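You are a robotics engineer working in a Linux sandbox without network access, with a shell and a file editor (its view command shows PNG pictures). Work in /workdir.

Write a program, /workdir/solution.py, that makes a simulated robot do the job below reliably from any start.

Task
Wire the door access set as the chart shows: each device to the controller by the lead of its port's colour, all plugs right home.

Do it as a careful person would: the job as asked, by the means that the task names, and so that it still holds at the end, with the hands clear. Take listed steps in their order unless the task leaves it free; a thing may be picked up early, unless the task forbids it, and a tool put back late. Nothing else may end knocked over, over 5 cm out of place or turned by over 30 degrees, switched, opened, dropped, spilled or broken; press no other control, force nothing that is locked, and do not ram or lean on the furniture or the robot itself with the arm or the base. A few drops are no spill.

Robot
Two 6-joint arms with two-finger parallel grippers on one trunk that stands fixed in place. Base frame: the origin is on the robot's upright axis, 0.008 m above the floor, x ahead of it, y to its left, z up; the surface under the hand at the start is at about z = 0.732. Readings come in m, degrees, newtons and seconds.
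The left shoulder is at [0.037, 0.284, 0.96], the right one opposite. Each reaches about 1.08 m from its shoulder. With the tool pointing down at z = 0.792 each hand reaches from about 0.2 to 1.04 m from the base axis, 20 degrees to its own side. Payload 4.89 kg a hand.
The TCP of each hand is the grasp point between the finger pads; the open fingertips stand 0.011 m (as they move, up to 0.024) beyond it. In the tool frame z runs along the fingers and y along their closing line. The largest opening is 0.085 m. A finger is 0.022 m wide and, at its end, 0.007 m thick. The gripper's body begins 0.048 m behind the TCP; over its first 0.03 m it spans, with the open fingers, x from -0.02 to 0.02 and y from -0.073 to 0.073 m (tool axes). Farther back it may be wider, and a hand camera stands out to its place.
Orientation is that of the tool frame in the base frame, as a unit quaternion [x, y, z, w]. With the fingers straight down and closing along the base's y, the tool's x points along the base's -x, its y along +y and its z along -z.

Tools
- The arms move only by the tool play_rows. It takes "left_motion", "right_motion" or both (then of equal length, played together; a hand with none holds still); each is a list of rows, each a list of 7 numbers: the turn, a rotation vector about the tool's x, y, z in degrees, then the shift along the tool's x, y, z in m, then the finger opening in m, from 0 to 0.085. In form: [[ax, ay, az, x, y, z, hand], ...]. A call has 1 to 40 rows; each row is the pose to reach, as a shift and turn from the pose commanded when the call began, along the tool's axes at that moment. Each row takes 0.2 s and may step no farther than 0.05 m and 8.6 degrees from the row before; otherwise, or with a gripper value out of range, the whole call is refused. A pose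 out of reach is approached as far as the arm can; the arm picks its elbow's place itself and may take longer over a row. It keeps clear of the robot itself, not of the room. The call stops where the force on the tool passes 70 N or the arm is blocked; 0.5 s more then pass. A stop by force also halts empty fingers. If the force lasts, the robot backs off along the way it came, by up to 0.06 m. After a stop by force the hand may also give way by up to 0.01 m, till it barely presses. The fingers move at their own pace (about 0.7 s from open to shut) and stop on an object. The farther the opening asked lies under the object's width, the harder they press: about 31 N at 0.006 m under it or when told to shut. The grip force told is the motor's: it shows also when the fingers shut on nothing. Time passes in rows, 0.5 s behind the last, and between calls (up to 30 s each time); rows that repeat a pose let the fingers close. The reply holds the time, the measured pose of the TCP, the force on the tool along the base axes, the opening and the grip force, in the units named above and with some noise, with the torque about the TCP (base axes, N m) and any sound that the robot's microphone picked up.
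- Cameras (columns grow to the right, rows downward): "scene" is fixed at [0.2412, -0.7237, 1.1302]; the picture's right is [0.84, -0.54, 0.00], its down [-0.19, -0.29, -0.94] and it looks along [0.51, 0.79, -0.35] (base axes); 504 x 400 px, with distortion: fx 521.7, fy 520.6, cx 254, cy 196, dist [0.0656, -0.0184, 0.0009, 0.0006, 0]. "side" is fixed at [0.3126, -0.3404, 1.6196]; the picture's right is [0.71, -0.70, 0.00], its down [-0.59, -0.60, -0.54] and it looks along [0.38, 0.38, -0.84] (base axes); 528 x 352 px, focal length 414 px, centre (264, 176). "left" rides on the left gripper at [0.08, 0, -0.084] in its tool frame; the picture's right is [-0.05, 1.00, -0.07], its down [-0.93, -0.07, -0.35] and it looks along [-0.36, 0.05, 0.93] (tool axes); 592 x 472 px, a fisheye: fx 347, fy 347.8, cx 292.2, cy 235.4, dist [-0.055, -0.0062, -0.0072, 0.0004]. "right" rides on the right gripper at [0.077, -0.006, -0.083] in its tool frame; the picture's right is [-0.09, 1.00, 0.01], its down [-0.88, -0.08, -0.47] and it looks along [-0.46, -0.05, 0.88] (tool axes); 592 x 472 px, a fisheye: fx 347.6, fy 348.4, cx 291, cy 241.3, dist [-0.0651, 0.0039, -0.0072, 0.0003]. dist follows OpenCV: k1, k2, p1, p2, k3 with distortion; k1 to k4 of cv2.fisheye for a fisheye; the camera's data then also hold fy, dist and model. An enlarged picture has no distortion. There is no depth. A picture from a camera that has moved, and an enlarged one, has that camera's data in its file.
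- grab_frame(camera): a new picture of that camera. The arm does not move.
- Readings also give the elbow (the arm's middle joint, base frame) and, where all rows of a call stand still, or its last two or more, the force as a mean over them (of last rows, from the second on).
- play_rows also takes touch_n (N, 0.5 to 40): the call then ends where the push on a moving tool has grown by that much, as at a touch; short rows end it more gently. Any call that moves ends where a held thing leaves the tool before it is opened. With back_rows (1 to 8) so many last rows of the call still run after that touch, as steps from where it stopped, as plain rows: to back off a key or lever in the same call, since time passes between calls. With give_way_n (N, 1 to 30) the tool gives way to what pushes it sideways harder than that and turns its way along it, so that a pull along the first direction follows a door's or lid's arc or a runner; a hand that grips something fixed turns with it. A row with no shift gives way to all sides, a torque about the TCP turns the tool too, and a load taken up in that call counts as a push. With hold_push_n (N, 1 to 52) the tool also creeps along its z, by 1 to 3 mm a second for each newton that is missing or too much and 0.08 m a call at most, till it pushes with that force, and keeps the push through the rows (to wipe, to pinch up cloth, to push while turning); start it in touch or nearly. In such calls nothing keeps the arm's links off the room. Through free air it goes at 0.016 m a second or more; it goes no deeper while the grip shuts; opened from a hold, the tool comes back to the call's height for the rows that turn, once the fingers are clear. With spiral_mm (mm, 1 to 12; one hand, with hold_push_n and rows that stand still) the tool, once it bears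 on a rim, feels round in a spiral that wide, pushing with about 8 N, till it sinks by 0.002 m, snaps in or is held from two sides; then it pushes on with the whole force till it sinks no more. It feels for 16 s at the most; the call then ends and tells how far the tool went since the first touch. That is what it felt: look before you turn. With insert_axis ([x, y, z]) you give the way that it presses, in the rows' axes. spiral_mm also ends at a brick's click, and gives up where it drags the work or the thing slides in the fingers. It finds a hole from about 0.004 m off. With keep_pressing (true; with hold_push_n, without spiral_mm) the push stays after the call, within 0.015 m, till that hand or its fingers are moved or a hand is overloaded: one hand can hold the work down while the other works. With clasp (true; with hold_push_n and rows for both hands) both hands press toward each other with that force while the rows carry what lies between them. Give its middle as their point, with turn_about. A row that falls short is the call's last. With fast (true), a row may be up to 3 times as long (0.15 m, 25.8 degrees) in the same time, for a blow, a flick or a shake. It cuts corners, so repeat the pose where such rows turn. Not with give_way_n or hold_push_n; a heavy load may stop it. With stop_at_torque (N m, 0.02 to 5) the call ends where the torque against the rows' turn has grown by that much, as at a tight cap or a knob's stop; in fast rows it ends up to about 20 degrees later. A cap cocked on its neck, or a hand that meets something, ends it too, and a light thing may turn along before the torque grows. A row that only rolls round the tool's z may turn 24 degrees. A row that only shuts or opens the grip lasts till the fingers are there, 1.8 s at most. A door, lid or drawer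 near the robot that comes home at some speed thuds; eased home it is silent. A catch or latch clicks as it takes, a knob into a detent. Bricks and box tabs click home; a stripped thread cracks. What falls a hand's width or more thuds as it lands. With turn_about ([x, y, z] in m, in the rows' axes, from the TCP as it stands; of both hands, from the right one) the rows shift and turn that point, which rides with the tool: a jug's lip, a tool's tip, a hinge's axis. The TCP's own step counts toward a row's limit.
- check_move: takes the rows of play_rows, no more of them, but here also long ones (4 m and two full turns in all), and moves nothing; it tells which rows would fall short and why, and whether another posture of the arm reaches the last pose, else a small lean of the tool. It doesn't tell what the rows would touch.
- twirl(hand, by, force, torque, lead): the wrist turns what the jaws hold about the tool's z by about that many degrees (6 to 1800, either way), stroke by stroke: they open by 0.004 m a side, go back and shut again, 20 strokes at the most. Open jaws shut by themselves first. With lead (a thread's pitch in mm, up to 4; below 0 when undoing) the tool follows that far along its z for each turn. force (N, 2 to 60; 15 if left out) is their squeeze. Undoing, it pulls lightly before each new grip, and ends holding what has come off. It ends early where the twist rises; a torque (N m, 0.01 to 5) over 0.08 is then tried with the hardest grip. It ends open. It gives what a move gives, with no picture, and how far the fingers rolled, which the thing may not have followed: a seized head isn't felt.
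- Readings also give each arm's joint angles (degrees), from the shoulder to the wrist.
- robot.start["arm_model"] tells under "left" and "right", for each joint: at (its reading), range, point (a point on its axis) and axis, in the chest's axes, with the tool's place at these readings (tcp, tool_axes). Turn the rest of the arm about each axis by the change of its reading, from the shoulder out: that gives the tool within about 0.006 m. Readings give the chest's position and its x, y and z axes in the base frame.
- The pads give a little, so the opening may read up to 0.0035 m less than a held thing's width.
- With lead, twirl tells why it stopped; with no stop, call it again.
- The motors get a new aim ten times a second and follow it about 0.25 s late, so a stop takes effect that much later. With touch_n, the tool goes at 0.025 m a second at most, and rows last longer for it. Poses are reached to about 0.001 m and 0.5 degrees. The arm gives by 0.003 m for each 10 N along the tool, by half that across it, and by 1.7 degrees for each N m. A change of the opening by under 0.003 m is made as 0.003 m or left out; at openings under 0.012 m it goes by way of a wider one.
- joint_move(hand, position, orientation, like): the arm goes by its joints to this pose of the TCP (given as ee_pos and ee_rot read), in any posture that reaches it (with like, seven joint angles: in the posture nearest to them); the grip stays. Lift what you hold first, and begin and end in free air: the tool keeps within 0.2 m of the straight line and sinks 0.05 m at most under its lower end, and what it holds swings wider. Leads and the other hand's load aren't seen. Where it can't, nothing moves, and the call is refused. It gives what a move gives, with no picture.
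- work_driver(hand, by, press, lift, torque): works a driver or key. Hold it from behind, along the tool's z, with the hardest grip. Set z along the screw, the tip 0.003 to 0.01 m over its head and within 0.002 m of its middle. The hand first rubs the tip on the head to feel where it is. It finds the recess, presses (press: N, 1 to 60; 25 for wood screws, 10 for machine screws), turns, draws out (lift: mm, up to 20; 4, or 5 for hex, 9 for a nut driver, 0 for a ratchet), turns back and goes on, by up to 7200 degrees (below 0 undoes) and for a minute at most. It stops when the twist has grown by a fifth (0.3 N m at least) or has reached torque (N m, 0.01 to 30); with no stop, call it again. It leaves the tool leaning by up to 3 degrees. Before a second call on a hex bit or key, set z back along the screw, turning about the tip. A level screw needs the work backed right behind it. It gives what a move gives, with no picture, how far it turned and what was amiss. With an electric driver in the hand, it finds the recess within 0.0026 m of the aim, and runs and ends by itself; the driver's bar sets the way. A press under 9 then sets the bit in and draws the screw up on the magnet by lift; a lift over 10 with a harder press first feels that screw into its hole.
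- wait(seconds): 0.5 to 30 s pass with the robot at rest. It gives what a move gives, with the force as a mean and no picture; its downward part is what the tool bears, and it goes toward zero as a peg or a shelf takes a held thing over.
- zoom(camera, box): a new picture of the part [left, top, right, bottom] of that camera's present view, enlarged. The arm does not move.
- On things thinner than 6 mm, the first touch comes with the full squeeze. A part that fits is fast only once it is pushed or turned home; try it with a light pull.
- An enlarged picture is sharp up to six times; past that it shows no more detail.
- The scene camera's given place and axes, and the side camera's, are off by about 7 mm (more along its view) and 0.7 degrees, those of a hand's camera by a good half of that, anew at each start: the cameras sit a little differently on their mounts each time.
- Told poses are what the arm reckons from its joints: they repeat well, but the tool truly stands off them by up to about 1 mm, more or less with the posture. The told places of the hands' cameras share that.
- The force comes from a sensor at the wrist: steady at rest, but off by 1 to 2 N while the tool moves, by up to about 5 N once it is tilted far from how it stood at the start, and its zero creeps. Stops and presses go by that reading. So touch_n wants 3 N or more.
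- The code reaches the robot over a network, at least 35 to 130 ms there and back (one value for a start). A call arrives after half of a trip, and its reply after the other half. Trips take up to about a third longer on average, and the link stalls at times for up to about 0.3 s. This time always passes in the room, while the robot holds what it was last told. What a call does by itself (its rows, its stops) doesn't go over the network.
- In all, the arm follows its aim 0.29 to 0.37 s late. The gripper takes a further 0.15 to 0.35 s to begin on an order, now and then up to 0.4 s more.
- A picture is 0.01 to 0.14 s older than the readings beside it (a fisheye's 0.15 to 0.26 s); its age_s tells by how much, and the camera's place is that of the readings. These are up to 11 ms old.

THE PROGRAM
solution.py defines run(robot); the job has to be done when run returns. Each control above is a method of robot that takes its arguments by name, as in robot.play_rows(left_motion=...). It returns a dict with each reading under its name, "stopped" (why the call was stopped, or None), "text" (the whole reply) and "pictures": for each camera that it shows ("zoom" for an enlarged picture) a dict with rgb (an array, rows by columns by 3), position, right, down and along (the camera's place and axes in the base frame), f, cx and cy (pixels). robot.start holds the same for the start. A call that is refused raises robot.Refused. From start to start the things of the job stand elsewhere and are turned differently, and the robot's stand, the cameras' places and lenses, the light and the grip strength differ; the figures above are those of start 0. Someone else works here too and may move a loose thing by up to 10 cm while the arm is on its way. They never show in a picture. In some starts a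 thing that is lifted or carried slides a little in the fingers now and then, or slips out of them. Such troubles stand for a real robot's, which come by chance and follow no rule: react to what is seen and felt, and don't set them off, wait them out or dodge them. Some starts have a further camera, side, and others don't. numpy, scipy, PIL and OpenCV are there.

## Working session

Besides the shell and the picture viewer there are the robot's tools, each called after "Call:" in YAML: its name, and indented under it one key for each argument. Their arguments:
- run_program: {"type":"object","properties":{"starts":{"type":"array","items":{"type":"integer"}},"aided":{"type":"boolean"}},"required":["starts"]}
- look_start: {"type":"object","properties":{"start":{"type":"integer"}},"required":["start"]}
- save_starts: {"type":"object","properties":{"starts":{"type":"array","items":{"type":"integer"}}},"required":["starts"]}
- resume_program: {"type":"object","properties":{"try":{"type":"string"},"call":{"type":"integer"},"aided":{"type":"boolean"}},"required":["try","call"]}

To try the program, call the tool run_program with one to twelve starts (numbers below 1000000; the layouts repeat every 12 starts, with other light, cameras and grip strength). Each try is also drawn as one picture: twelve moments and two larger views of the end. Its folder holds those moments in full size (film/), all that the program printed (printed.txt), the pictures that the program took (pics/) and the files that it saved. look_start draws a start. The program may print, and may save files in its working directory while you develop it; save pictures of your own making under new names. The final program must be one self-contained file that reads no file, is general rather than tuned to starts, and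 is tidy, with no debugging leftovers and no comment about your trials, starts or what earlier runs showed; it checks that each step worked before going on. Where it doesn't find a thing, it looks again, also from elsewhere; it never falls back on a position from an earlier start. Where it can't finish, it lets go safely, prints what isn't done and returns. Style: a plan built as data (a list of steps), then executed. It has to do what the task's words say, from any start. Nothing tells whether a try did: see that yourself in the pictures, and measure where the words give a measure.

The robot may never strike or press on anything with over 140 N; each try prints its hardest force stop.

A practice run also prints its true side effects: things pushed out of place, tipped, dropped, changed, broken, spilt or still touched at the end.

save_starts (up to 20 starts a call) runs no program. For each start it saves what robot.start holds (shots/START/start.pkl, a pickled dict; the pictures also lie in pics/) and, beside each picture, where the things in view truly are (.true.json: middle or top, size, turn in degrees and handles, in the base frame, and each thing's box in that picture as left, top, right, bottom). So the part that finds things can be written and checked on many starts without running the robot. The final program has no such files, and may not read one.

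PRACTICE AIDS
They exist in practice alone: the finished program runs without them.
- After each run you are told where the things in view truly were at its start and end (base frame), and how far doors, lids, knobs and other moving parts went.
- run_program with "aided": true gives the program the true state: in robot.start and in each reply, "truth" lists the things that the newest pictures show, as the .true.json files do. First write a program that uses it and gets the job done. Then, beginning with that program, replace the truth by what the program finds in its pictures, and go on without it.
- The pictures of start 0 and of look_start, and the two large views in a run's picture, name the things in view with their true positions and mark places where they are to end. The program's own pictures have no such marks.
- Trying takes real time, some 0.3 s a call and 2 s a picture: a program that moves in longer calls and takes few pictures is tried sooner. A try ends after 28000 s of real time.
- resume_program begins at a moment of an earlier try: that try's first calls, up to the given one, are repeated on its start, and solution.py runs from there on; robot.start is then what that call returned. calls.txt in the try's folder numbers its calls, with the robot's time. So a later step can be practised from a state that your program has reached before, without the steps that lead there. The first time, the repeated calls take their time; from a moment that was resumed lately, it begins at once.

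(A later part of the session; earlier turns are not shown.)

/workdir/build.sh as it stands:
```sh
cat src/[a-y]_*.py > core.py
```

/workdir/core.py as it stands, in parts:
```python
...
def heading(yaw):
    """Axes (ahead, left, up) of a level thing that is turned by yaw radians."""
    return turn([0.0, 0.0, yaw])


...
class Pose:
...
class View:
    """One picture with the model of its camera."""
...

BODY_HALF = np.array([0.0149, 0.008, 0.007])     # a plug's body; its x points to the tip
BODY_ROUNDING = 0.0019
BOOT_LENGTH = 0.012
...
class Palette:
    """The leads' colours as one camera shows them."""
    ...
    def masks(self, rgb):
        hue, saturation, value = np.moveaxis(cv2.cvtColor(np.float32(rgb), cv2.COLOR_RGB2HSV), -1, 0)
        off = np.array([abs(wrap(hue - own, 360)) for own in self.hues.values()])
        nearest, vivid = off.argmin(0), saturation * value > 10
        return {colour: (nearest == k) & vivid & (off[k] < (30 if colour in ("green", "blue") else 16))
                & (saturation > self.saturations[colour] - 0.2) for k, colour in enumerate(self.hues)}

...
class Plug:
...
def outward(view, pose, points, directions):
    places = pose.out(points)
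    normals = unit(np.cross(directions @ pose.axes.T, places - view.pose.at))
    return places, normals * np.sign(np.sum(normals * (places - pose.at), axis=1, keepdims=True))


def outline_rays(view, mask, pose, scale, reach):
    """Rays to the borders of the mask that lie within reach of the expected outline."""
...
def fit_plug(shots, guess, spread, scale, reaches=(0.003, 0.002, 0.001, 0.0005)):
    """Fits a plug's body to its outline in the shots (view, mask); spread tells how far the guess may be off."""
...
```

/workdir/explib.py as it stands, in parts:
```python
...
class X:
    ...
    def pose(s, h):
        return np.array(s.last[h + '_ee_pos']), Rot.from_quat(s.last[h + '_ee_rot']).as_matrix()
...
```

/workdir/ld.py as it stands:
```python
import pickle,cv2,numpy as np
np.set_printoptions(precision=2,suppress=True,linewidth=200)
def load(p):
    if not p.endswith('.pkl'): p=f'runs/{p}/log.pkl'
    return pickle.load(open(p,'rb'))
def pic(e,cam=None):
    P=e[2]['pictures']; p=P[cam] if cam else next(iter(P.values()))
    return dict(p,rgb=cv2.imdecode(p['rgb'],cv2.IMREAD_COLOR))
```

View /workdir/v/a.png

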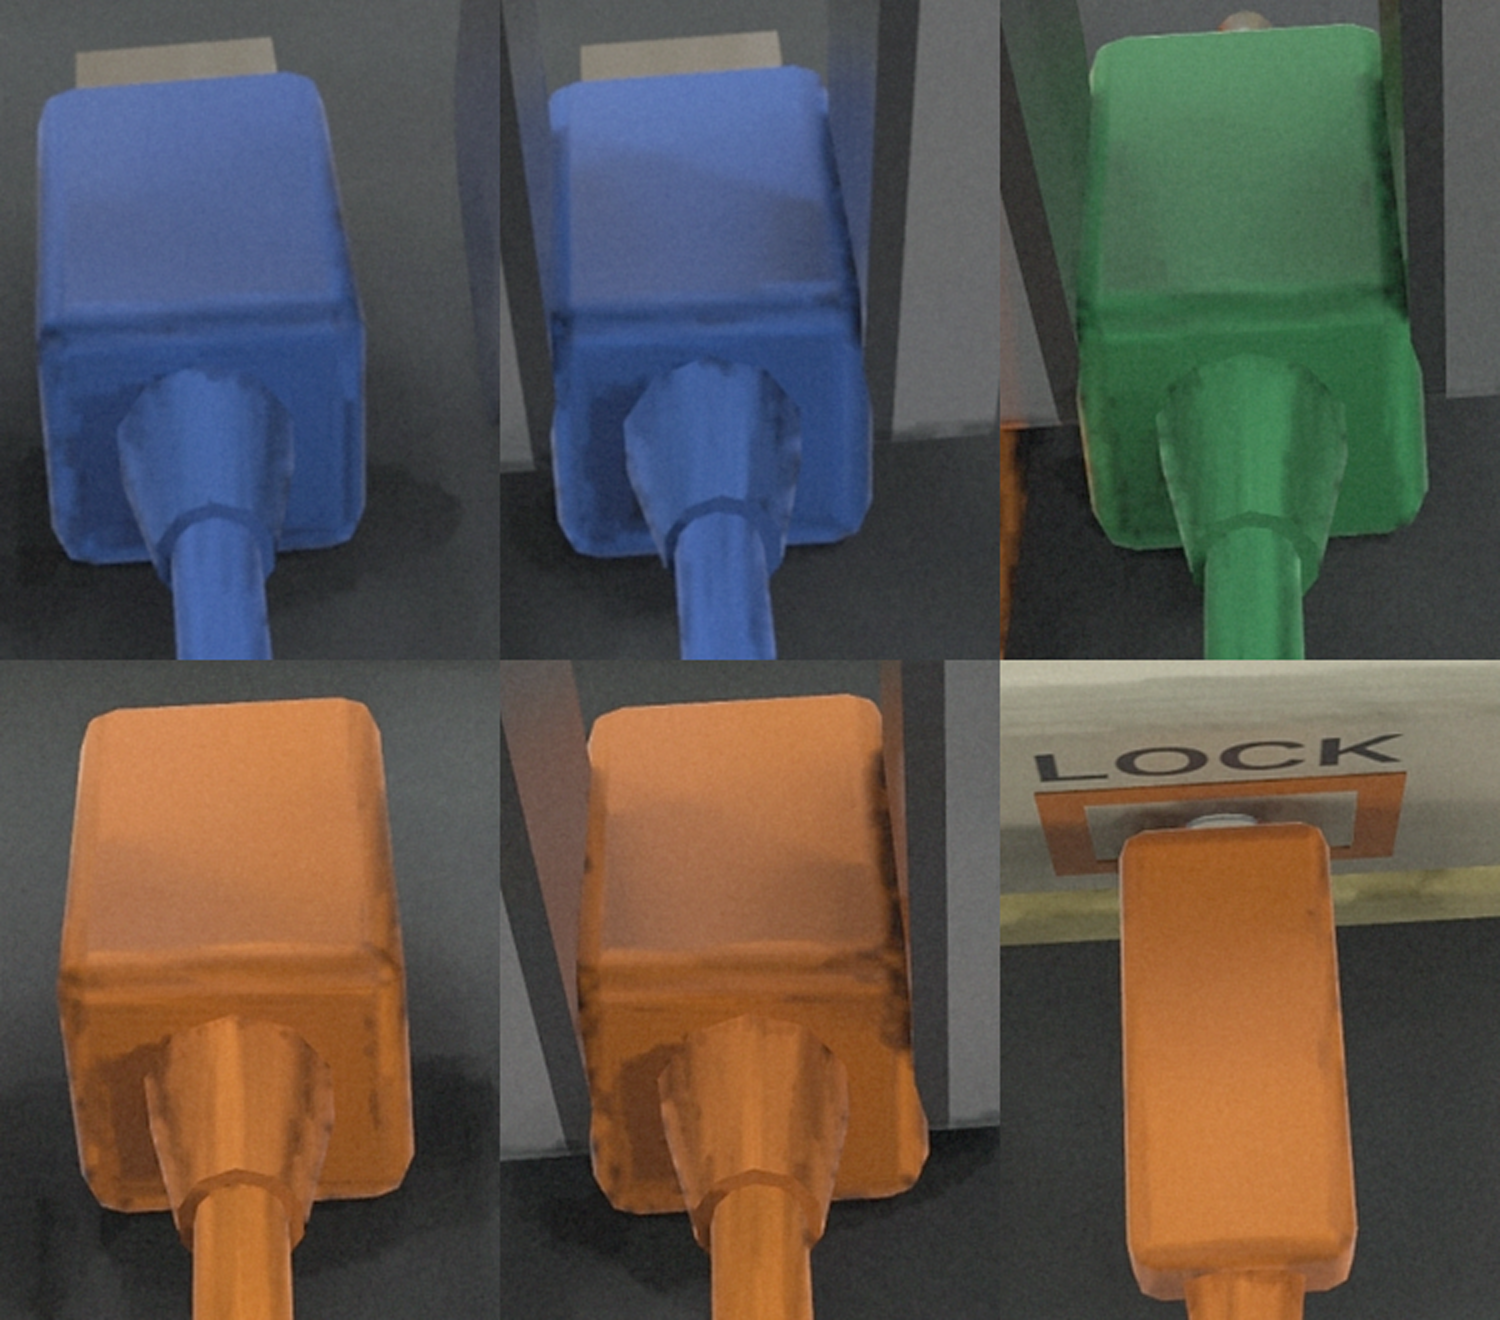

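View /workdir/v/b.png

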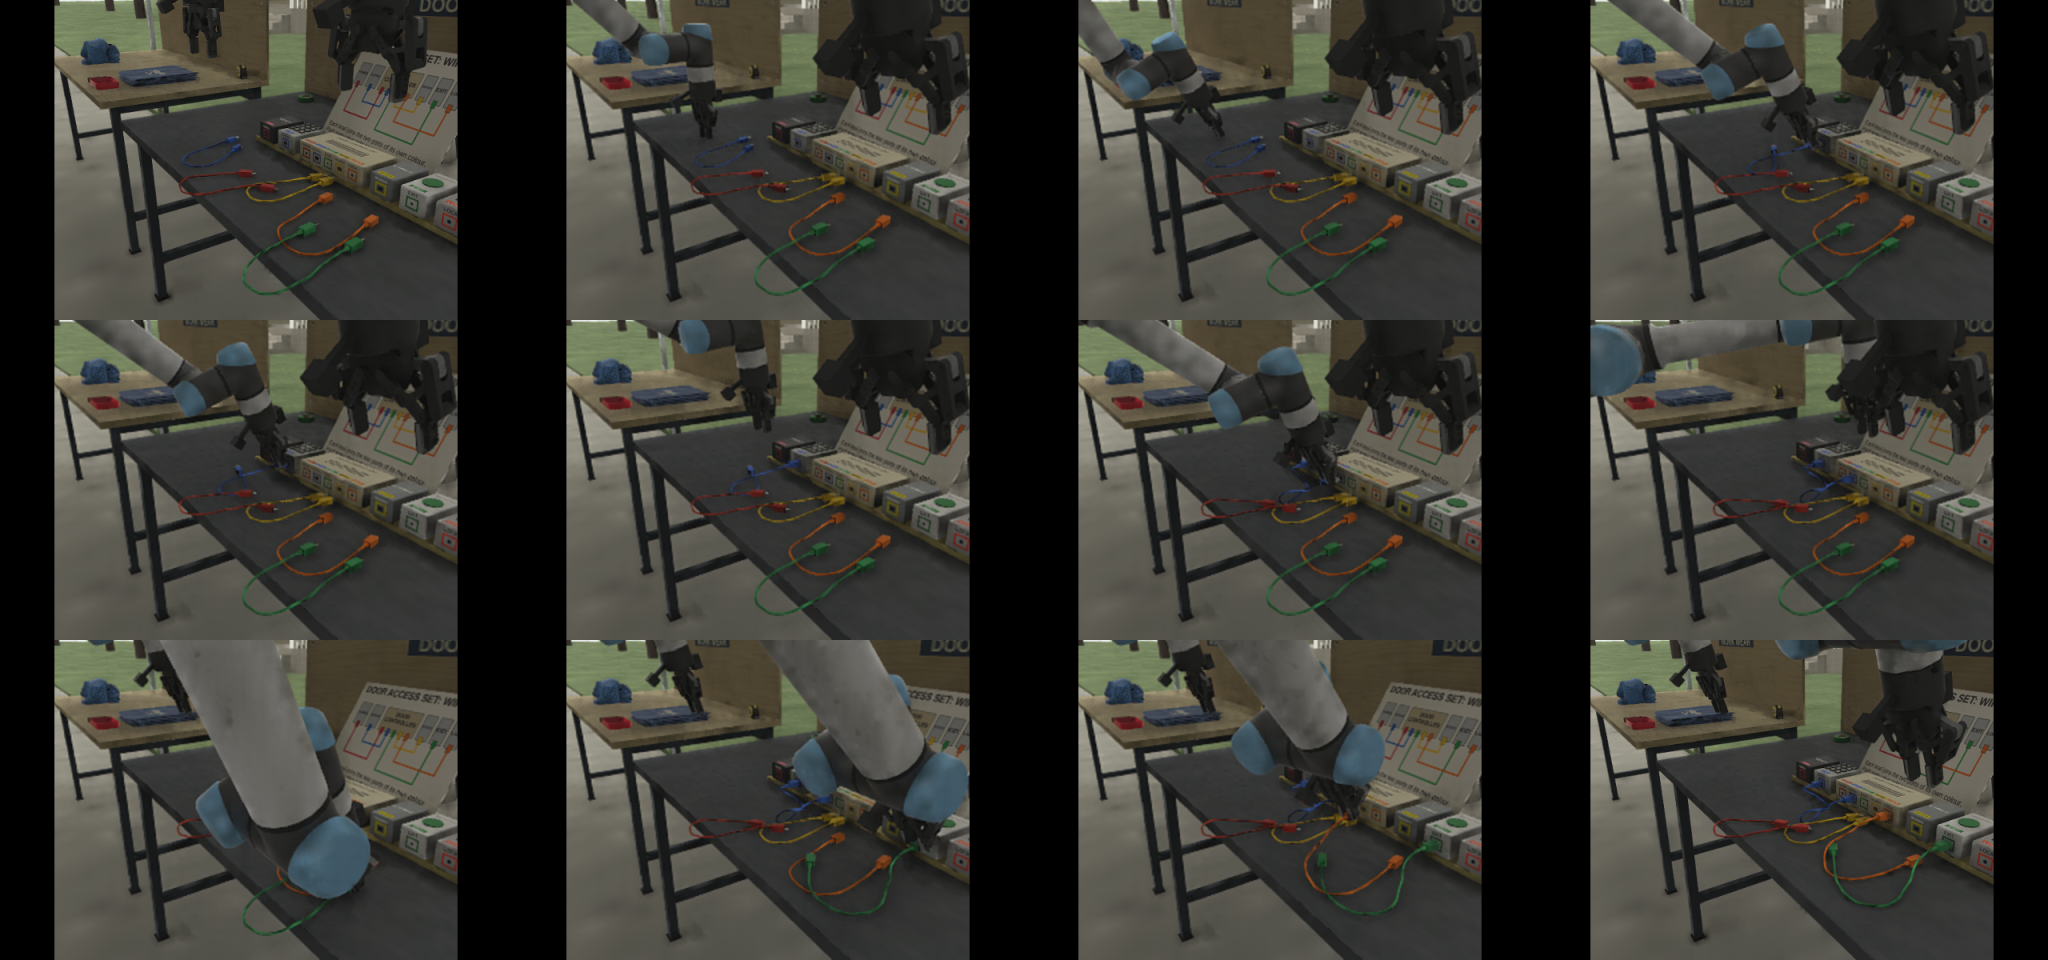

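```bash
cd /workdir; sed -i 's/\[0.0149, 0.008, 0.007\]/[0.015, 0.008, 0.007]/; s/BODY_ROUNDING = 0.0019/BODY_ROUNDING = 0.0021/' src/c_plugs.py; sh build.sh; cat > t6.py <<'E'
from ld import *
import core,time
from core import *
pal=Palette()
rows=[];nv=0
for s in (0,8):
    L=load(f'data/cal{s}.pkl')
    n=[e[1] for e in L if e[1].get('tag')=='ports'][0]
    for i in [i for i,e in enumerate(L) if e[1].get('tag')=='plug']:
        t=L[i][1]['truth']; h=L[i+1][1]['camera']; col=t['name'].split()[0]; c=np.array(t['centre'])
        if t['tilt']!=90: continue
        v=View(pic(L[i+1]),h,n['fixes'][h]); c[2]={0:0.7388,8:0.7385}[s]
        m=np.float32(pal.masks(cv2.GaussianBlur(v.rgb,(0,0),1))[col])
        q=fit_plug([(v,m)],Plug(col,Pose(c,heading(np.radians(t['yaw']+90)))),[.003,.003,1e-6,1e-6,1e-6,.1],n['scale'])
        pts,dirs,rays,_=outline_rays(v,m,q.pose,n['scale'],0.0006)
        pl,no=outward(v,q.pose,pts,dirs)
        r=(np.sum(no*rays,1)*np.linalg.norm(pl-v.pose.at,axis=1)/n['scale']-BODY_ROUNDING)*1000
        nl=no@q.pose.axes
        for d in np.unique(np.round(np.c_[dirs,nl],3),axis=0):
            k=np.all(abs(np.c_[dirs,nl]-d)<0.002,1)
            if k.sum()>4: rows.append((nv,abs(d[:3]).argmax(),d[3:],np.median(r[k])))
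        nv+=1
# per view xy shift + per edge-direction piecewise-linear function of the angle
K=9;A=np.zeros((len(rows),2*nv+K*3));b=np.array([r[3] for r in rows])
for i,(v,ax,nl,r) in enumerate(rows):
    A[i,2*v:2*v+2]=nl[:2]; o=np.delete(abs(nl),ax); a=np.arctan2(o[1],o[0])/(np.pi/2)*(K-1)
    A[i,2*nv+ax*K:2*nv+ax*K+K]=np.clip(1-abs(np.arange(K)-a),0,None)
x=least_squares(lambda x:np.r_[A@x-b,0.05*x],np.zeros(A.shape[1]),loss='soft_l1',f_scale=0.05).x
print(x[2*nv:].reshape(3,K));print(A[:,2*nv:].sum(0).reshape(3,K));print(np.median(abs(A@x-b)))
E
python3 t6.py
```

```text
[[ 0.1   0.04 -0.06  0.09  0.12  0.    0.    0.    0.  ]
 [ 0.56  0.01 -0.09  0.05  0.    0.08 -0.   -0.    0.  ]
 [ 0.28 -0.15 -0.04 -0.05  0.03  0.01 -0.06  0.05  0.04]]
[[30.88 16.48  8.81 10.74  5.09  0.    0.    0.    0.  ]
 [ 3.49 16.05  5.87  5.52 10.43  0.63  0.    0.    0.  ]
 [ 1.16  5.04  7.39  6.8  10.25  8.21 11.3  14.37  6.47]]
0.015269628202968094
```

```bash
cd /workdir && ls && ls src runs data && cat src/a_base.py src/b_ports.py
```

```text
build.sh
core.py
data
dbg.py
e1.py
e2.py
e3.py
e4.py
explib.py
k0.py
ld.py
mont.py
pics
pv.py
runs
shots
solution.py
src
start0
t1.py
t2.py
t3.py
t4.py
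t5.py
t6.py
v
data:
cal0.pkl
cal8.pkl
close0.pkl
ins0.pkl
survey0.pkl
survey1.pkl
survey10.pkl
survey11.pkl
survey2.pkl
survey3.pkl
survey4.pkl
survey5.pkl
survey6.pkl
survey7.pkl
survey8.pkl
survey9.pkl

runs:
002_start0
003_start0
003_start1
003_start10
003_start11
003_start2
003_start3
003_start4
003_start5
003_start6
003_start7
003_start8
003_start9
004_start0
004_start8
006_start0

src:
a_base.py
b_ports.py
c_plugs.py
d_arm.py
"""Wires the door access set: every lead joins the two ports of its colour."""
import itertools
from dataclasses import dataclass, field, replace

import cv2
import numpy as np
from scipy import ndimage
from scipy.optimize import least_squares, linear_sum_assignment
from scipy.spatial import ConvexHull, cKDTree
from scipy.spatial.transform import Rotation

HANDS = ("left", "right")
SIDE = {"left": 1.0, "right": -1.0}
HUES = {"red": -2.0, "orange": 22.0, "yellow": 48.0, "green": 132.0, "blue": 218.0}
UP = np.array([0.0, 0.0, 1.0])


# ---------------------------------------------------------------- geometry

def turn(vector):
    """Rotation matrix of a rotation vector in radians."""
    return cv2.Rodrigues(np.asarray(vector, float))[0]


def heading(yaw):
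    """Axes (ahead, left, up) of a level thing that is turned by yaw radians."""
    return turn([0.0, 0.0, yaw])


def tool_axes(yaw, lean):
    """Tool axes with a level closing line and the fingers leaning ahead from straight down."""
    return heading(yaw) @ turn([0.0, -lean, 0.0]) @ np.diag([-1.0, 1.0, -1.0])


def yaw_of(direction):
    return float(np.arctan2(direction[1], direction[0]))


def wrap(angle, full=2 * np.pi):
    return (angle + full / 2) % full - full / 2


def unit(vector):
    return vector / (np.linalg.norm(vector, axis=-1, keepdims=True) + 1e-12)


@dataclass
class Pose:
    at: np.ndarray
    axes: np.ndarray

    def __mul__(self, other):
        return Pose(self.at + self.axes @ other.at, self.axes @ other.axes)

    def inverse(self):
        return Pose(-self.axes.T @ self.at, self.axes.T)

    def out(self, points):
        """Points of this frame in the frame around it."""
        return np.asarray(points, float) @ self.axes.T + self.at

    def into(self, points):
        return (np.asarray(points, float) - self.at) @ self.axes

    def shifted(self, shift):
        return Pose(self.at + np.asarray(shift, float), self.axes)

    def nudged(self, change):
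        """The pose after a shift and a turn (six numbers) along its own axes."""
        return self * Pose(np.asarray(change[:3], float), turn(change[3:6]))


class View:
    """One picture with the model of its camera."""

    def __init__(self, picture, hand=None, fix=np.zeros(6)):
        self.rgb = np.ascontiguousarray(picture["rgb"])
        self.hand = hand
        axes = np.column_stack([picture["right"], picture["down"], picture["along"]])
        self.told = Pose(np.array(picture["position"], float), Rotation.from_matrix(axes).as_matrix())
        self.pose = self.told.nudged(fix)
        self.focal = np.array([picture["f"], picture.get("fy", picture["f"])], float)
        self.centre = np.array([picture["cx"], picture["cy"]], float) - 0.5
        self.fisheye = np.array(picture["dist"], float) if picture.get("model") == "fisheye" else None

    def _bend(self, angle):
        return np.polyval(np.r_[self.fisheye[::-1], 1.0], angle * angle)

    def pixels_of_local(self, local):
        if self.fisheye is None:
            flat = local[..., :2] / np.maximum(local[..., 2:], 1e-4)
        else:
            radius = np.hypot(local[..., 0], local[..., 1]) + 1e-12
            angle = np.minimum(np.arctan2(radius, local[..., 2]), 1.3)
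            flat = local[..., :2] * (angle * self._bend(angle) / radius)[..., None]
        return flat * self.focal + self.centre

    def pixels(self, points):
        return self.pixels_of_local(self.pose.into(points))

    def local_rays(self, pixels):
        flat = (np.asarray(pixels, float) - self.centre) / self.focal
        if self.fisheye is not None:
            radius = np.linalg.norm(flat, axis=-1) + 1e-12
            angle = radius
            for _ in range(10):
                angle = np.minimum(radius / self._bend(angle), 1.3)
            flat = flat * (np.tan(angle) / radius)[..., None]
        return unit(np.concatenate([flat, np.ones_like(flat[..., :1])], -1))

    def rays(self, pixels):
        return self.local_rays(pixels) @ self.pose.axes.T

    def on_level(self, pixels, z):
        rays = self.rays(pixels)
        return self.pose.at + rays * ((z - self.pose.at[2]) / np.minimum(rays[..., 2:], -1e-3))

    def inside(self, pixels, margin=2):
        rows, columns = self.rgb.shape[:2]
        return np.all((pixels >= margin) & (pixels <= np.array([columns, rows]) - 1 - margin), axis=-1)

    def sample(self, points, image=None):
        """The picture's values at a grid of points in the room, and which of them it covers."""
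        pixels = self.pixels(points).astype(np.float32)
        image = self.rgb if image is None else image
        values = cv2.remap(image, pixels, None, cv2.INTER_LINEAR, borderMode=cv2.BORDER_REPLICATE)
        return values, self.inside(pixels)


def hue_of(rgb):
    return float(cv2.cvtColor(np.float32(rgb).reshape(1, 1, 3), cv2.COLOR_RGB2HSV)[0, 0, 0])


# ---------------------------------------------------------------- finding the ports

FRAME_HALF = np.array([0.0, 0.01225, 0.01025])   # half a port's coloured frame, to the middle of its line
FRAME_LINE = 0.0035                              # width of that line
FRAME_CORNERS = np.array([[0, 1, 1], [0, -1, 1], [0, -1, -1], [0, 1, -1]]) * FRAME_HALF


def upright_grid(plane, half_width, half_height, step):
    across = np.arange(-round(half_width / step), round(half_width / step) + 1) * step
    upward = np.arange(-round(half_height / step), round(half_height / step) + 1) * step
    y, z = np.meshgrid(across, upward)
    return plane.out(np.stack([np.zeros_like(y), y, z], -1))


def frame_response(tint, per_metre):
    """How clearly a line in the shape of a frame differs in tint from both its borders."""
    line = FRAME_LINE * per_metre
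    wide, high = FRAME_HALF[1:] * per_metre
    thick = int(line * 0.3) * 2 + 1
    steps = []
    for axis, half, box in ((0, high, (int(wide * 0.6) * 2 + 1, thick)), (1, wide, (thick, int(high * 0.6) * 2 + 1))):
        smooth = cv2.blur(tint, box)
        for sign in (1, -1):
            inner, middle, outer = (np.roll(smooth, sign * int(round(half + k * line)), axis) for k in (-0.95, 0, 1.05))
            steps += [middle - inner, middle - outer]
    direction = unit(sum(steps))
    return np.min([np.einsum("ijk,ijk->ij", step, direction) for step in steps], axis=0)


def best_frames(rgb, seen, step, scales):
    """Frame response at each pixel of a picture laid on the port plane, and the scale that gave it."""
    tint = np.ascontiguousarray(cv2.cvtColor(np.float32(rgb) / 255, cv2.COLOR_RGB2Lab)[..., 1:])
    responses = np.array([frame_response(tint, scale / step) for scale in scales])
    reach = int(2.2 * FRAME_HALF[1] / step) | 1
    whole = cv2.erode(np.uint8(seen), np.ones((reach, reach), np.uint8), borderValue=0)
    return responses.max(0) * whole, np.asarray(scales)[responses.argmax(0)]


@dataclass
class Sighting:
    """A port's frame in one picture."""
    view: View
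    pixel: np.ndarray
    strength: float
    colour: np.ndarray
    distance: float


def spot_frames(view, plane):
    """All port frames that a picture shows near an upright plane."""
    step = 0.0008
    grid = upright_grid(plane, 0.28, 0.07, step)
    rgb, seen = view.sample(grid)
    response, scale = best_frames(rgb, seen, step, np.geomspace(0.72, 1.4, 10))
    peaks = (response == ndimage.maximum_filter(response, int(0.045 / step))) & (response > 2.5)
    found = []
    for row, column in np.argwhere(peaks):
        wide, high = np.rint(FRAME_HALF[1:] * scale[row, column] / step).astype(int)
        patch = rgb[row - high:row + high + 1, column - wide:column + wide + 1]
        if patch.shape[:2] != (2 * high + 1, 2 * wide + 1):
            continue
        colour = np.median(np.concatenate([patch[0], patch[-1], patch[:, 0], patch[:, -1]]), axis=0)
        distance = np.linalg.norm(grid[row, column] - view.pose.at) / scale[row, column]
        found.append(Sighting(view, view.pixels(grid[row, column]), response[row, column], colour, distance))
    return found


def line_middle(profile, guess, width):
    """Middle of a bright line in a profile, halfway between its two flanks."""
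    slope = ndimage.gaussian_filter1d(profile, 2.0, order=1)
    flanks = []
    for sign in (1, -1):
        low = int(guess - sign * width * 0.5 - width * 0.55)
        part = sign * slope[max(low, 0):low + int(width * 1.1)]
        top = int(part.argmax())
        if low < 0 or top in (0, len(part) - 1) or part[top] < 0.03:
            return None
        weights = np.clip(part - part[top] / 2, 0, None) * (abs(np.arange(len(part)) - top) < width / 3)
        flanks.append(low + weights @ np.arange(len(part)) / weights.sum())
    return np.mean(flanks) if 0.7 * width < flanks[1] - flanks[0] < 1.3 * width else None


def frame_corners(view, port, slack=0.005):
    """Pixels of the four corners of the frame that is expected at this pose, or None."""
    step = 0.0004
    grid = upright_grid(port, 0.016 + slack, 0.016 + slack, step)
    rgb, seen = view.sample(grid, cv2.GaussianBlur(view.rgb, (0, 0), 1.0))
    response, scale = best_frames(rgb, seen, step, np.linspace(0.88, 1.12, 7))
    row, column = np.unravel_index(response.argmax(), response.shape)
    if response[row, column] < 2.5:
        return None
    port, halves = Pose(grid[row, column], port.axes), FRAME_HALF * scale[row, column]
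    step, reach = 0.0001, 45
    picture = np.float32(view.rgb)
    lines = []
    for normal in np.array([[0, 1, 0], [0, 0, 1], [0, -1, 0], [0, 0, -1]], float):
        along = np.cross([1.0, 0, 0], normal)
        half = abs(normal @ halves)
        places = np.linspace(-0.74, 0.74, 96) * abs(along @ halves)
        offsets = half + np.arange(-reach, reach + 1) * step
        strip, seen = view.sample(port.out(places[:, None, None] * along + offsets[None, :, None] * normal), picture)
        if not seen[:, 15:-15].all():
            return None
        strip = strip.reshape(12, 8, -1, 3).mean(1)
        ground = np.median(strip[:, np.r_[14:19, -19:-14]].reshape(-1, 3), axis=0)
        contrast = np.median(strip[:, reach - 4:reach + 5].reshape(-1, 3), axis=0) - ground
        weigh = contrast - 0.6 * contrast.mean()
        middles = [line_middle(profile, reach, FRAME_LINE / step) for profile in (strip - ground) @ weigh / (contrast @ weigh + 1e-9)]
        points = np.array([(place, half + (middle - reach) * step)
                           for place, middle in zip(places.reshape(12, 8).mean(1), middles) if middle is not None])
        if len(points) < 9:
            return None
        misfit = abs(np.polyval(np.polyfit(*points.T, 1), points[:, 0]) - points[:, 1])
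        if np.median(misfit) > 0.00015:
            return None
        slant, offset = np.polyfit(*points[np.argsort(misfit)[:-2]].T, 1)
        lines.append(((normal - slant * along)[1:], offset))
    corners = [np.linalg.solve([a[0], b[0]], [a[1], b[1]]) for a, b in zip(lines, lines[1:] + lines[:1])]
    return view.pixels(port.out(np.c_[np.zeros(4), corners]))


@dataclass
class Port:
    colour: str
    pose: Pose               # x points into the hole
    on_controller: bool = False

    @property
    def name(self):
        return f"{self.colour} port of the {'controller' if self.on_controller else 'device'}"


def cross_rays(sightings):
    """The point nearest to the sightings' rays, held weakly at their apparent distances."""
    matrix, total = np.zeros((3, 3)), np.zeros(3)
    for sighting in sightings:
        ray = sighting.view.rays(sighting.pixel)
        weight = np.eye(3) - 0.995 * np.outer(ray, ray)
        matrix += weight
        total += weight @ (sighting.view.pose.at + ray * sighting.distance)
    return np.linalg.solve(matrix, total)


def ports_from(sightings):
    """The row of ten ports from left to right, or None while the sightings do not show them all."""
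    if len(sightings) < 10:
        return None
    level = np.median([cross_rays([sighting])[2] for sighting in sightings])
    for _ in range(2):
        places = np.array([s.view.on_level(s.pixel, level) for s in sightings])
        rows = [abs(np.cross(unit(b - a), places - a)[:, 2]) < 0.025
                for a, b in itertools.combinations(places, 2) if abs(a[1] - b[1]) > 0.2]
        if not rows:
            return None
        members = sorted(np.flatnonzero(max(rows, key=np.sum)), key=lambda i: -places[i, 1])
        groups = np.split(members, np.flatnonzero(-np.diff(places[members, 1]) > 0.019) + 1)
        groups = [[sightings[i] for i in group] for group in groups]
        level = np.median([cross_rays(group)[2] for group in groups])
    if len(groups) < 10:
        return None
    groups = sorted(groups, key=lambda group: -sum(s.strength for s in group))[:10]
    places = np.array([np.mean([s.view.on_level(s.pixel, level) for s in group], axis=0) for group in groups])
    hues = np.array([hue_of(np.mean([s.colour for s in group], axis=0)) for group in groups])
    names = 2 * list(HUES)
    misfit = wrap(hues[:, None] - np.array([HUES[name] for name in names]), 360) ** 2
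    pairs = linear_sum_assignment(misfit)
    if misfit[pairs].max() > 60 ** 2:
        return None
    axes = heading(-np.arctan(np.polyfit(places[:, 1], places[:, 0], 1)[0]))
    ports = sorted((Port(names[k], Pose(places[i], axes)) for i, k in zip(*pairs)), key=lambda port: -port.pose.at[1])
    runs = [ports[i:i + 5] for i in range(6) if len({port.colour for port in ports[i:i + 5]}) == 5]
    if not runs:
        return None
    for port in min(runs, key=lambda run: run[0].pose.at[1] - run[-1].pose.at[1]):
        port.on_controller = True
    return ports


def adjust(ports, measures):
    """Fits the ports' places and the hand cameras' mounting errors to measured frame corners.

    measures: (view, index of the port, corner pixels). Returns the ports, the mounting fixes,
    the frames' scale and the typical misfit in metres.
    """
    views = list({id(view): view for view, _, _ in measures}.values())
    which_view = np.array([views.index(view) for view, _, _ in measures])
    which_port = np.array([index for _, index, _ in measures])
    rays = np.array([view.local_rays(pixels) for view, _, pixels in measures])
    start = np.array([port.pose.at for port in ports])
    start_yaw = yaw_of(ports[0].pose.axes[:, 0])
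    spread = np.r_[np.tile([0.004, 0.004, 0.006, 0.008, 0.008, 0.008], 2), 0.1, 0.05,
                   np.full(start.size, 0.02), np.tile([0.0003] * 3 + [0.0005] * 3, len(views))]

    def unpack(scaled):
        values = scaled * spread
        return (dict(zip(HANDS, values[:12].reshape(2, 6))), heading(start_yaw + values[12]), 1 + values[13],
                start + values[14:14 + start.size].reshape(-1, 3), values[14 + start.size:].reshape(-1, 6))

    def misfits(scaled):
        fixes, axes, scale, places, wobbles = unpack(scaled)
        cameras = [view.told.nudged(fixes[view.hand] + wobble) for view, wobble in zip(views, wobbles)]
        corners = places[which_port, None] + FRAME_CORNERS @ axes.T * scale
        local = np.einsum("mki,mij->mkj", corners - np.array([c.at for c in cameras])[which_view, None],
                          np.array([c.axes for c in cameras])[which_view])
        return np.cross(local, rays).ravel()

    def residuals(scaled):
        misfit = misfits(scaled) / 0.00006
        return np.r_[misfit / (1 + misfit ** 2 / 9) ** 0.35, scaled]

    result = least_squares(residuals, np.zeros(len(spread)), method="lm", max_nfev=25 * len(spread)).x
    fixes, axes, scale, places, wobbles = unpack(result)
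    adjust.wobbles = wobbles
    fitted = [replace(port, pose=Pose(place, axes)) for port, place in zip(ports, places)]
    return fitted, fixes, scale, float(np.median(abs(misfits(result))))
```

```bash
cd /workdir && cat src/c_plugs.py src/d_arm.py
```

```text
# ---------------------------------------------------------------- finding the plugs

BODY_HALF = np.array([0.015, 0.008, 0.007])     # a plug's body; its x points to the tip
BODY_ROUNDING = 0.0021
BOOT_LENGTH = 0.012
TIP_LENGTH = {"red": 0.0095, "orange": 0.0095, "yellow": 0.013, "green": 0.014, "blue": 0.013}
FLAT_TIPS = ("yellow", "blue")
SATURATIONS = {"red": 0.67, "orange": 0.74, "yellow": 0.75, "green": 0.5, "blue": 0.6}
BOX = np.array(list(itertools.product((-1.0, 1.0), repeat=3)))


class Palette:
    """The leads' colours as one camera shows them."""

    def __init__(self):
        self.hues, self.saturations = dict(HUES), dict(SATURATIONS)

    def masks(self, rgb):
        hue, saturation, value = np.moveaxis(cv2.cvtColor(np.float32(rgb), cv2.COLOR_RGB2HSV), -1, 0)
        off = np.array([abs(wrap(hue - own, 360)) for own in self.hues.values()])
        nearest, vivid = off.argmin(0), saturation * value > 10
        return {colour: (nearest == k) & vivid & (off[k] < (30 if colour in ("green", "blue") else 16))
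                & (saturation > self.saturations[colour] - 0.2) for k, colour in enumerate(self.hues)}

    def learn(self, rgb):
        """Adapts to pixels that show nothing but leads and table."""
        hsv = cv2.cvtColor(np.float32(rgb), cv2.COLOR_RGB2HSV)
        for _ in range(3):
            for colour, mask in self.masks(rgb).items():
                mask = ndimage.binary_erosion(mask)
                if mask.sum() > 200:
                    self.hues[colour] = HUES[colour] + np.median(wrap(hsv[mask][:, 0] - HUES[colour], 360))
                    self.saturations[colour] = np.median(hsv[mask][:, 1])


@dataclass
class Plug:
    colour: str
    pose: Pose
    quality: float = 0.0


def plug_template(yaw, slant, step, size):
    """Weights that answer to a lying plug's outline in a picture laid on the table."""
    def shadow(points):
        points = points @ heading(yaw).T
        flat = (points[:, :2] - points[:, 2:] * slant) / step + size // 2
        canvas = np.zeros((size, size), np.uint8)
        return cv2.fillConvexPoly(canvas, cv2.convexHull(np.int32(np.rint(flat[:, ::-1] * 8))), 1, shift=3)

    def grown(mask, by):
        return cv2.dilate(mask, cv2.getStructuringElement(cv2.MORPH_ELLIPSE, (2 * round(by / step) + 1,) * 2)) > 0

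    body = shadow(BOX * (BODY_HALF - 0.0012))
    boot = shadow(BOX * [0.007, 0.0015, 0.001] - [BODY_HALF[0] + 0.007, 0, 0])
    border = grown(body, 0.005) & ~grown(body, 0.002) & ~grown(boot, 0.003)
    boot = (boot > 0) & (body == 0)
    return np.float32(0.75 * body / body.sum() + 0.25 * boot / max(boot.sum(), 1) - 0.9 * border / border.sum())


def spot_plugs(mask, grid, eye, colour):
    """Rough poses of the plugs in one colour's mask, which lies on a level grid seen from eye."""
    step = float(np.linalg.norm(grid[1, 0] - grid[0, 0]))
    thick = cv2.distanceTransform(cv2.morphologyEx(np.uint8(mask), cv2.MORPH_CLOSE, np.ones((3, 3))), cv2.DIST_L2, 5)
    blobs = ndimage.label(ndimage.binary_dilation(thick > 0.0045 / step, iterations=round(0.008 / step)))[0]
    size = round(0.07 / step) | 1
    yaws = np.radians(np.arange(-180, 180, 6))
    found = []
    for part in ndimage.find_objects(blobs):
        part = tuple(slice(max(0, s.start - size // 2), s.stop + size // 2) for s in part)
        ray = grid[part].mean((0, 1)) - eye
        patch = np.float32(mask[part])
        scores = np.array([cv2.filter2D(patch, -1, plug_template(yaw, ray[:2] / ray[2], step, size),
                                        borderType=cv2.BORDER_CONSTANT) for yaw in yaws])
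        best = scores.max(0)
        for row, column in np.argwhere((best == ndimage.maximum_filter(best, round(0.012 / step))) & (best > 0.45)):
            pose = Pose(grid[part][row, column], heading(yaws[scores[:, row, column].argmax()]))
            found.append(Plug(colour, pose, float(best[row, column])))
    return distinct(found)


def distinct(plugs):
    """The best plugs first, without those that would overlap a better one."""
    kept = []
    for plug in sorted(plugs, key=lambda plug: -plug.quality):
        if not any((abs(other.pose.into(plug.pose.at)[:2]) < (0.024, 0.013)).all() for other in kept):
            kept.append(plug)
    return kept


def outline(view, pose, scale):
    """Points on the edges that form a plug's outline in a view, and the edges' directions, in the plug's frame."""
    corners = BOX * (BODY_HALF - BODY_ROUNDING) * scale
    ring = corners[ConvexHull(view.pixels(pose.out(corners))).vertices]
    points, directions = [], []
    for a, b in zip(ring, np.roll(ring, 1, axis=0)):
        shares = np.linspace(0.08, 0.92, int(np.linalg.norm(b - a) / 0.001))
        points += list(a + shares[:, None] * (b - a))
        directions += [unit(b - a)] * len(shares)
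    return np.array(points), np.array(directions)


def outward(view, pose, points, directions):
    places = pose.out(points)
    normals = unit(np.cross(directions @ pose.axes.T, places - view.pose.at))
    return places, normals * np.sign(np.sum(normals * (places - pose.at), axis=1, keepdims=True))


def outline_rays(view, mask, pose, scale, reach):
    """Rays to the borders of the mask that lie within reach of the expected outline."""
    points, directions = outline(view, pose, scale)
    places, normals = outward(view, pose, points, directions)
    step, pad = 0.00008, 8
    offsets = np.arange(-round(reach / step) - pad, round(reach / step) + pad + 1) * step
    lines = places[:, None] + normals[:, None] * (offsets + BODY_ROUNDING * scale)[None, :, None]
    inside, seen = view.sample(lines, mask)
    inside = ndimage.uniform_filter1d(inside, 5, axis=1) > 0.5
    border = (inside[:, :-1] & ~inside[:, 1:] & seen[:, 1:])[:, pad:-pad]
    nearest = np.where(border, abs(offsets[pad:-pad - 1]), 1.0).argmin(1) + pad
    rgb = np.float32(view.sample(lines)[0])
    slope = np.linalg.norm(ndimage.gaussian_filter1d(rgb, 1.2, axis=1, order=1), axis=2)
    near = nearest[:, None] + np.arange(-5, 7)
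    weights = np.take_along_axis(slope, near, axis=1)
    weights = np.clip(weights - weights.max(1, keepdims=True) / 2, 0, None) + 1e-9
    edges = places + normals * ((weights * offsets[near]).sum(1) / weights.sum(1) + BODY_ROUNDING * scale)[:, None]
    keep = border.any(1)
    return points[keep], directions[keep], unit(edges - view.pose.at)[keep], len(points)


def fit_plug(shots, guess, spread, scale, reaches=(0.003, 0.002, 0.001, 0.0005)):
    """Fits a plug's body to its outline in the shots (view, mask); spread tells how far the guess may be off."""
    change, spread = np.zeros(6), np.asarray(spread)
    share = 0.0
    for reach in reaches:
        edges = [(view, *outline_rays(view, mask, guess.pose.nudged(change * spread), scale, reach))
                 for view, mask in shots]

        def misfits(scaled):
            pose, result = guess.pose.nudged(scaled * spread), []
            for view, points, directions, rays, _ in edges:
                places, normals = outward(view, pose, points, directions)
                depths = np.linalg.norm(places - view.pose.at, axis=1)
                result.append(np.sum(normals * rays, axis=1) * depths - BODY_ROUNDING * scale)
            return np.concatenate(result)

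        def residuals(scaled):
            misfit = misfits(scaled)
            return np.r_[misfit / np.sqrt(1 + (misfit / (0.35 * reach)) ** 2) / max(0.0002, 0.25 * reach), scaled]

        change = least_squares(residuals, change, method="lm", max_nfev=100).x
        share = np.sum(abs(misfits(change)) < 0.0003) / sum(edge[-1] for edge in edges)
    return Plug(guess.colour, guess.pose.nudged(change * spread), float(share))


def level_grid(low, high, z, step):
    x, y = np.meshgrid(np.arange(low[0], high[0], step), np.arange(low[1], high[1], step), indexing="ij")
    return np.stack([x, y, np.full_like(x, z)], -1)


# ---------------------------------------------------------------- the arms

OPEN = 0.085


class Arm:
    """One arm with its gripper and its camera."""

    def __init__(self, robot, hand):
        self.robot, self.hand = robot, hand
        self.fix = np.zeros(6)
        self.asked_width = min(OPEN, robot.start[f"{hand}_width"])
        self.read(robot.start)
        self.aim = self.pose
        self.wide = View(robot.start["pictures"][hand], hand)
        self.mounts = [self.pose.inverse() * self.wide.told]
        model = robot.start["arm_model"][hand]
        points, axes = np.array(model["point"]), np.array(model["axis"])
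        self.shoulder = np.array(robot.start["chest position"]) + points[0] @ np.array(robot.start["chest axes"])
        self.length = sum(np.linalg.norm(np.cross(points[b] - points[a], axes[1])) for a, b in ((1, 3), (3, 4)))
        self.offsets = ((points[5] - points[0]) @ axes[1], abs((points[6] - points[5]) @ axes[5]),
                        abs((np.array(model["tcp"]) - points[5]) @ axes[6]))

    def read(self, reply):
        self.reply = reply
        self.pose = Pose(np.array(reply[f"{self.hand}_ee_pos"], float),
                         Rotation.from_quat(reply[f"{self.hand}_ee_rot"]).as_matrix())
        self.force = np.array(reply[f"{self.hand}_contact_force"], float)
        self.width = float(reply[f"{self.hand}_width"])

    @property
    def mount(self):
        """The camera's told pose in the tool frame."""
        return Pose(np.median([m.at for m in self.mounts], axis=0),
                    Rotation.from_matrix([m.axes for m in self.mounts]).mean().as_matrix())

    def spare_reach(self, pose):
        """How much farther the arm could stretch at this pose of the tool."""
        sideways, wrist, tool = self.offsets
        knuckle = pose.at - tool * pose.axes[:, 2] - self.shoulder
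        normal = heading(yaw_of(knuckle) - np.arcsin(np.clip(sideways / np.hypot(*knuckle[:2]), -1, 1)))[:, 1]
        end = knuckle - sideways * normal - wrist * unit(np.cross(pose.axes[:, 2], normal))
        return self.length - np.linalg.norm(end)

    def row(self, pose):
        change = self.aim.inverse() * pose
        return [*Rotation.from_matrix(change.axes).as_rotvec(degrees=True).tolist(), *change.at.tolist(),
                float(self.asked_width)]

    def play(self, poses, **options):
        """Plays one row for each pose; tells why the call stopped early, or None."""
        self.read(self.robot.play_rows(**{f"{self.hand}_motion": [self.row(pose) for pose in poses]}, **options))
        followed = not self.reply["stopped"] and not options and np.linalg.norm(self.pose.at - poses[-1].at) < 0.004
        self.aim = poses[-1] if followed else self.pose
        return self.reply["stopped"]

    def go(self, *targets, width=None, step=0.04, rest=0, **options):
        """Moves in straight lines through the targets, at most step metres a row."""
        if width is not None:
            self.asked_width = width
        poses, last = [], self.aim
        for target in targets:
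            swing = Rotation.from_matrix(last.axes.T @ target.axes).as_rotvec()
            count = max(1, int(np.ceil(max(np.linalg.norm(target.at - last.at) / step, np.linalg.norm(swing) / 0.14))))
            poses += [Pose(last.at + (target.at - last.at) * share, last.axes @ turn(swing * share))
                      for share in np.arange(1, count + 1) / count]
            last = target
        poses += [last] * rest
        for first in range(0, len(poses), 40):
            stopped = self.play(poses[first:first + 40], **options)
            if stopped:
                return stopped
        return None

    def _view(self, reply):
        view = View(next(iter(reply["pictures"].values())), self.hand, self.fix)
        if len(self.mounts) < 12:
            self.mounts.append(self.pose.inverse() * view.told)
        return view

    def look(self):
        return self._view(self.robot.grab_frame(camera=self.hand))

    def look_at(self, point, radius):
        """An enlarged picture of a ball round the point."""
        local = (self.pose * self.mount).nudged(self.fix).into(point)
        rows, columns = self.wide.rgb.shape[:2]
        half = np.clip(self.wide.focal[0] * np.arctan(radius / np.linalg.norm(local)), 50, rows / 2 - 1)
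        u, v = np.clip(self.wide.pixels_of_local(local), half, [columns - half, rows - half])
        box = [int(u - half), int(v - half), int(u + half), int(v + half)]
        return self._view(self.robot.zoom(camera=self.hand, box=box))

    def viewpoint(self, point, yaw, lean, distance, ahead=0.3, roll=0.0):
        """Tool pose from which the camera sees the point that far off, that many radians ahead of the fingers' line."""
        axes = turn(heading(yaw)[:, 0] * roll) @ tool_axes(yaw, lean)
        seen_at = self.mount.at + distance * np.array([-np.sin(ahead), 0.0, np.cos(ahead)])
        return Pose(np.asarray(point) - axes @ seen_at, axes)
```

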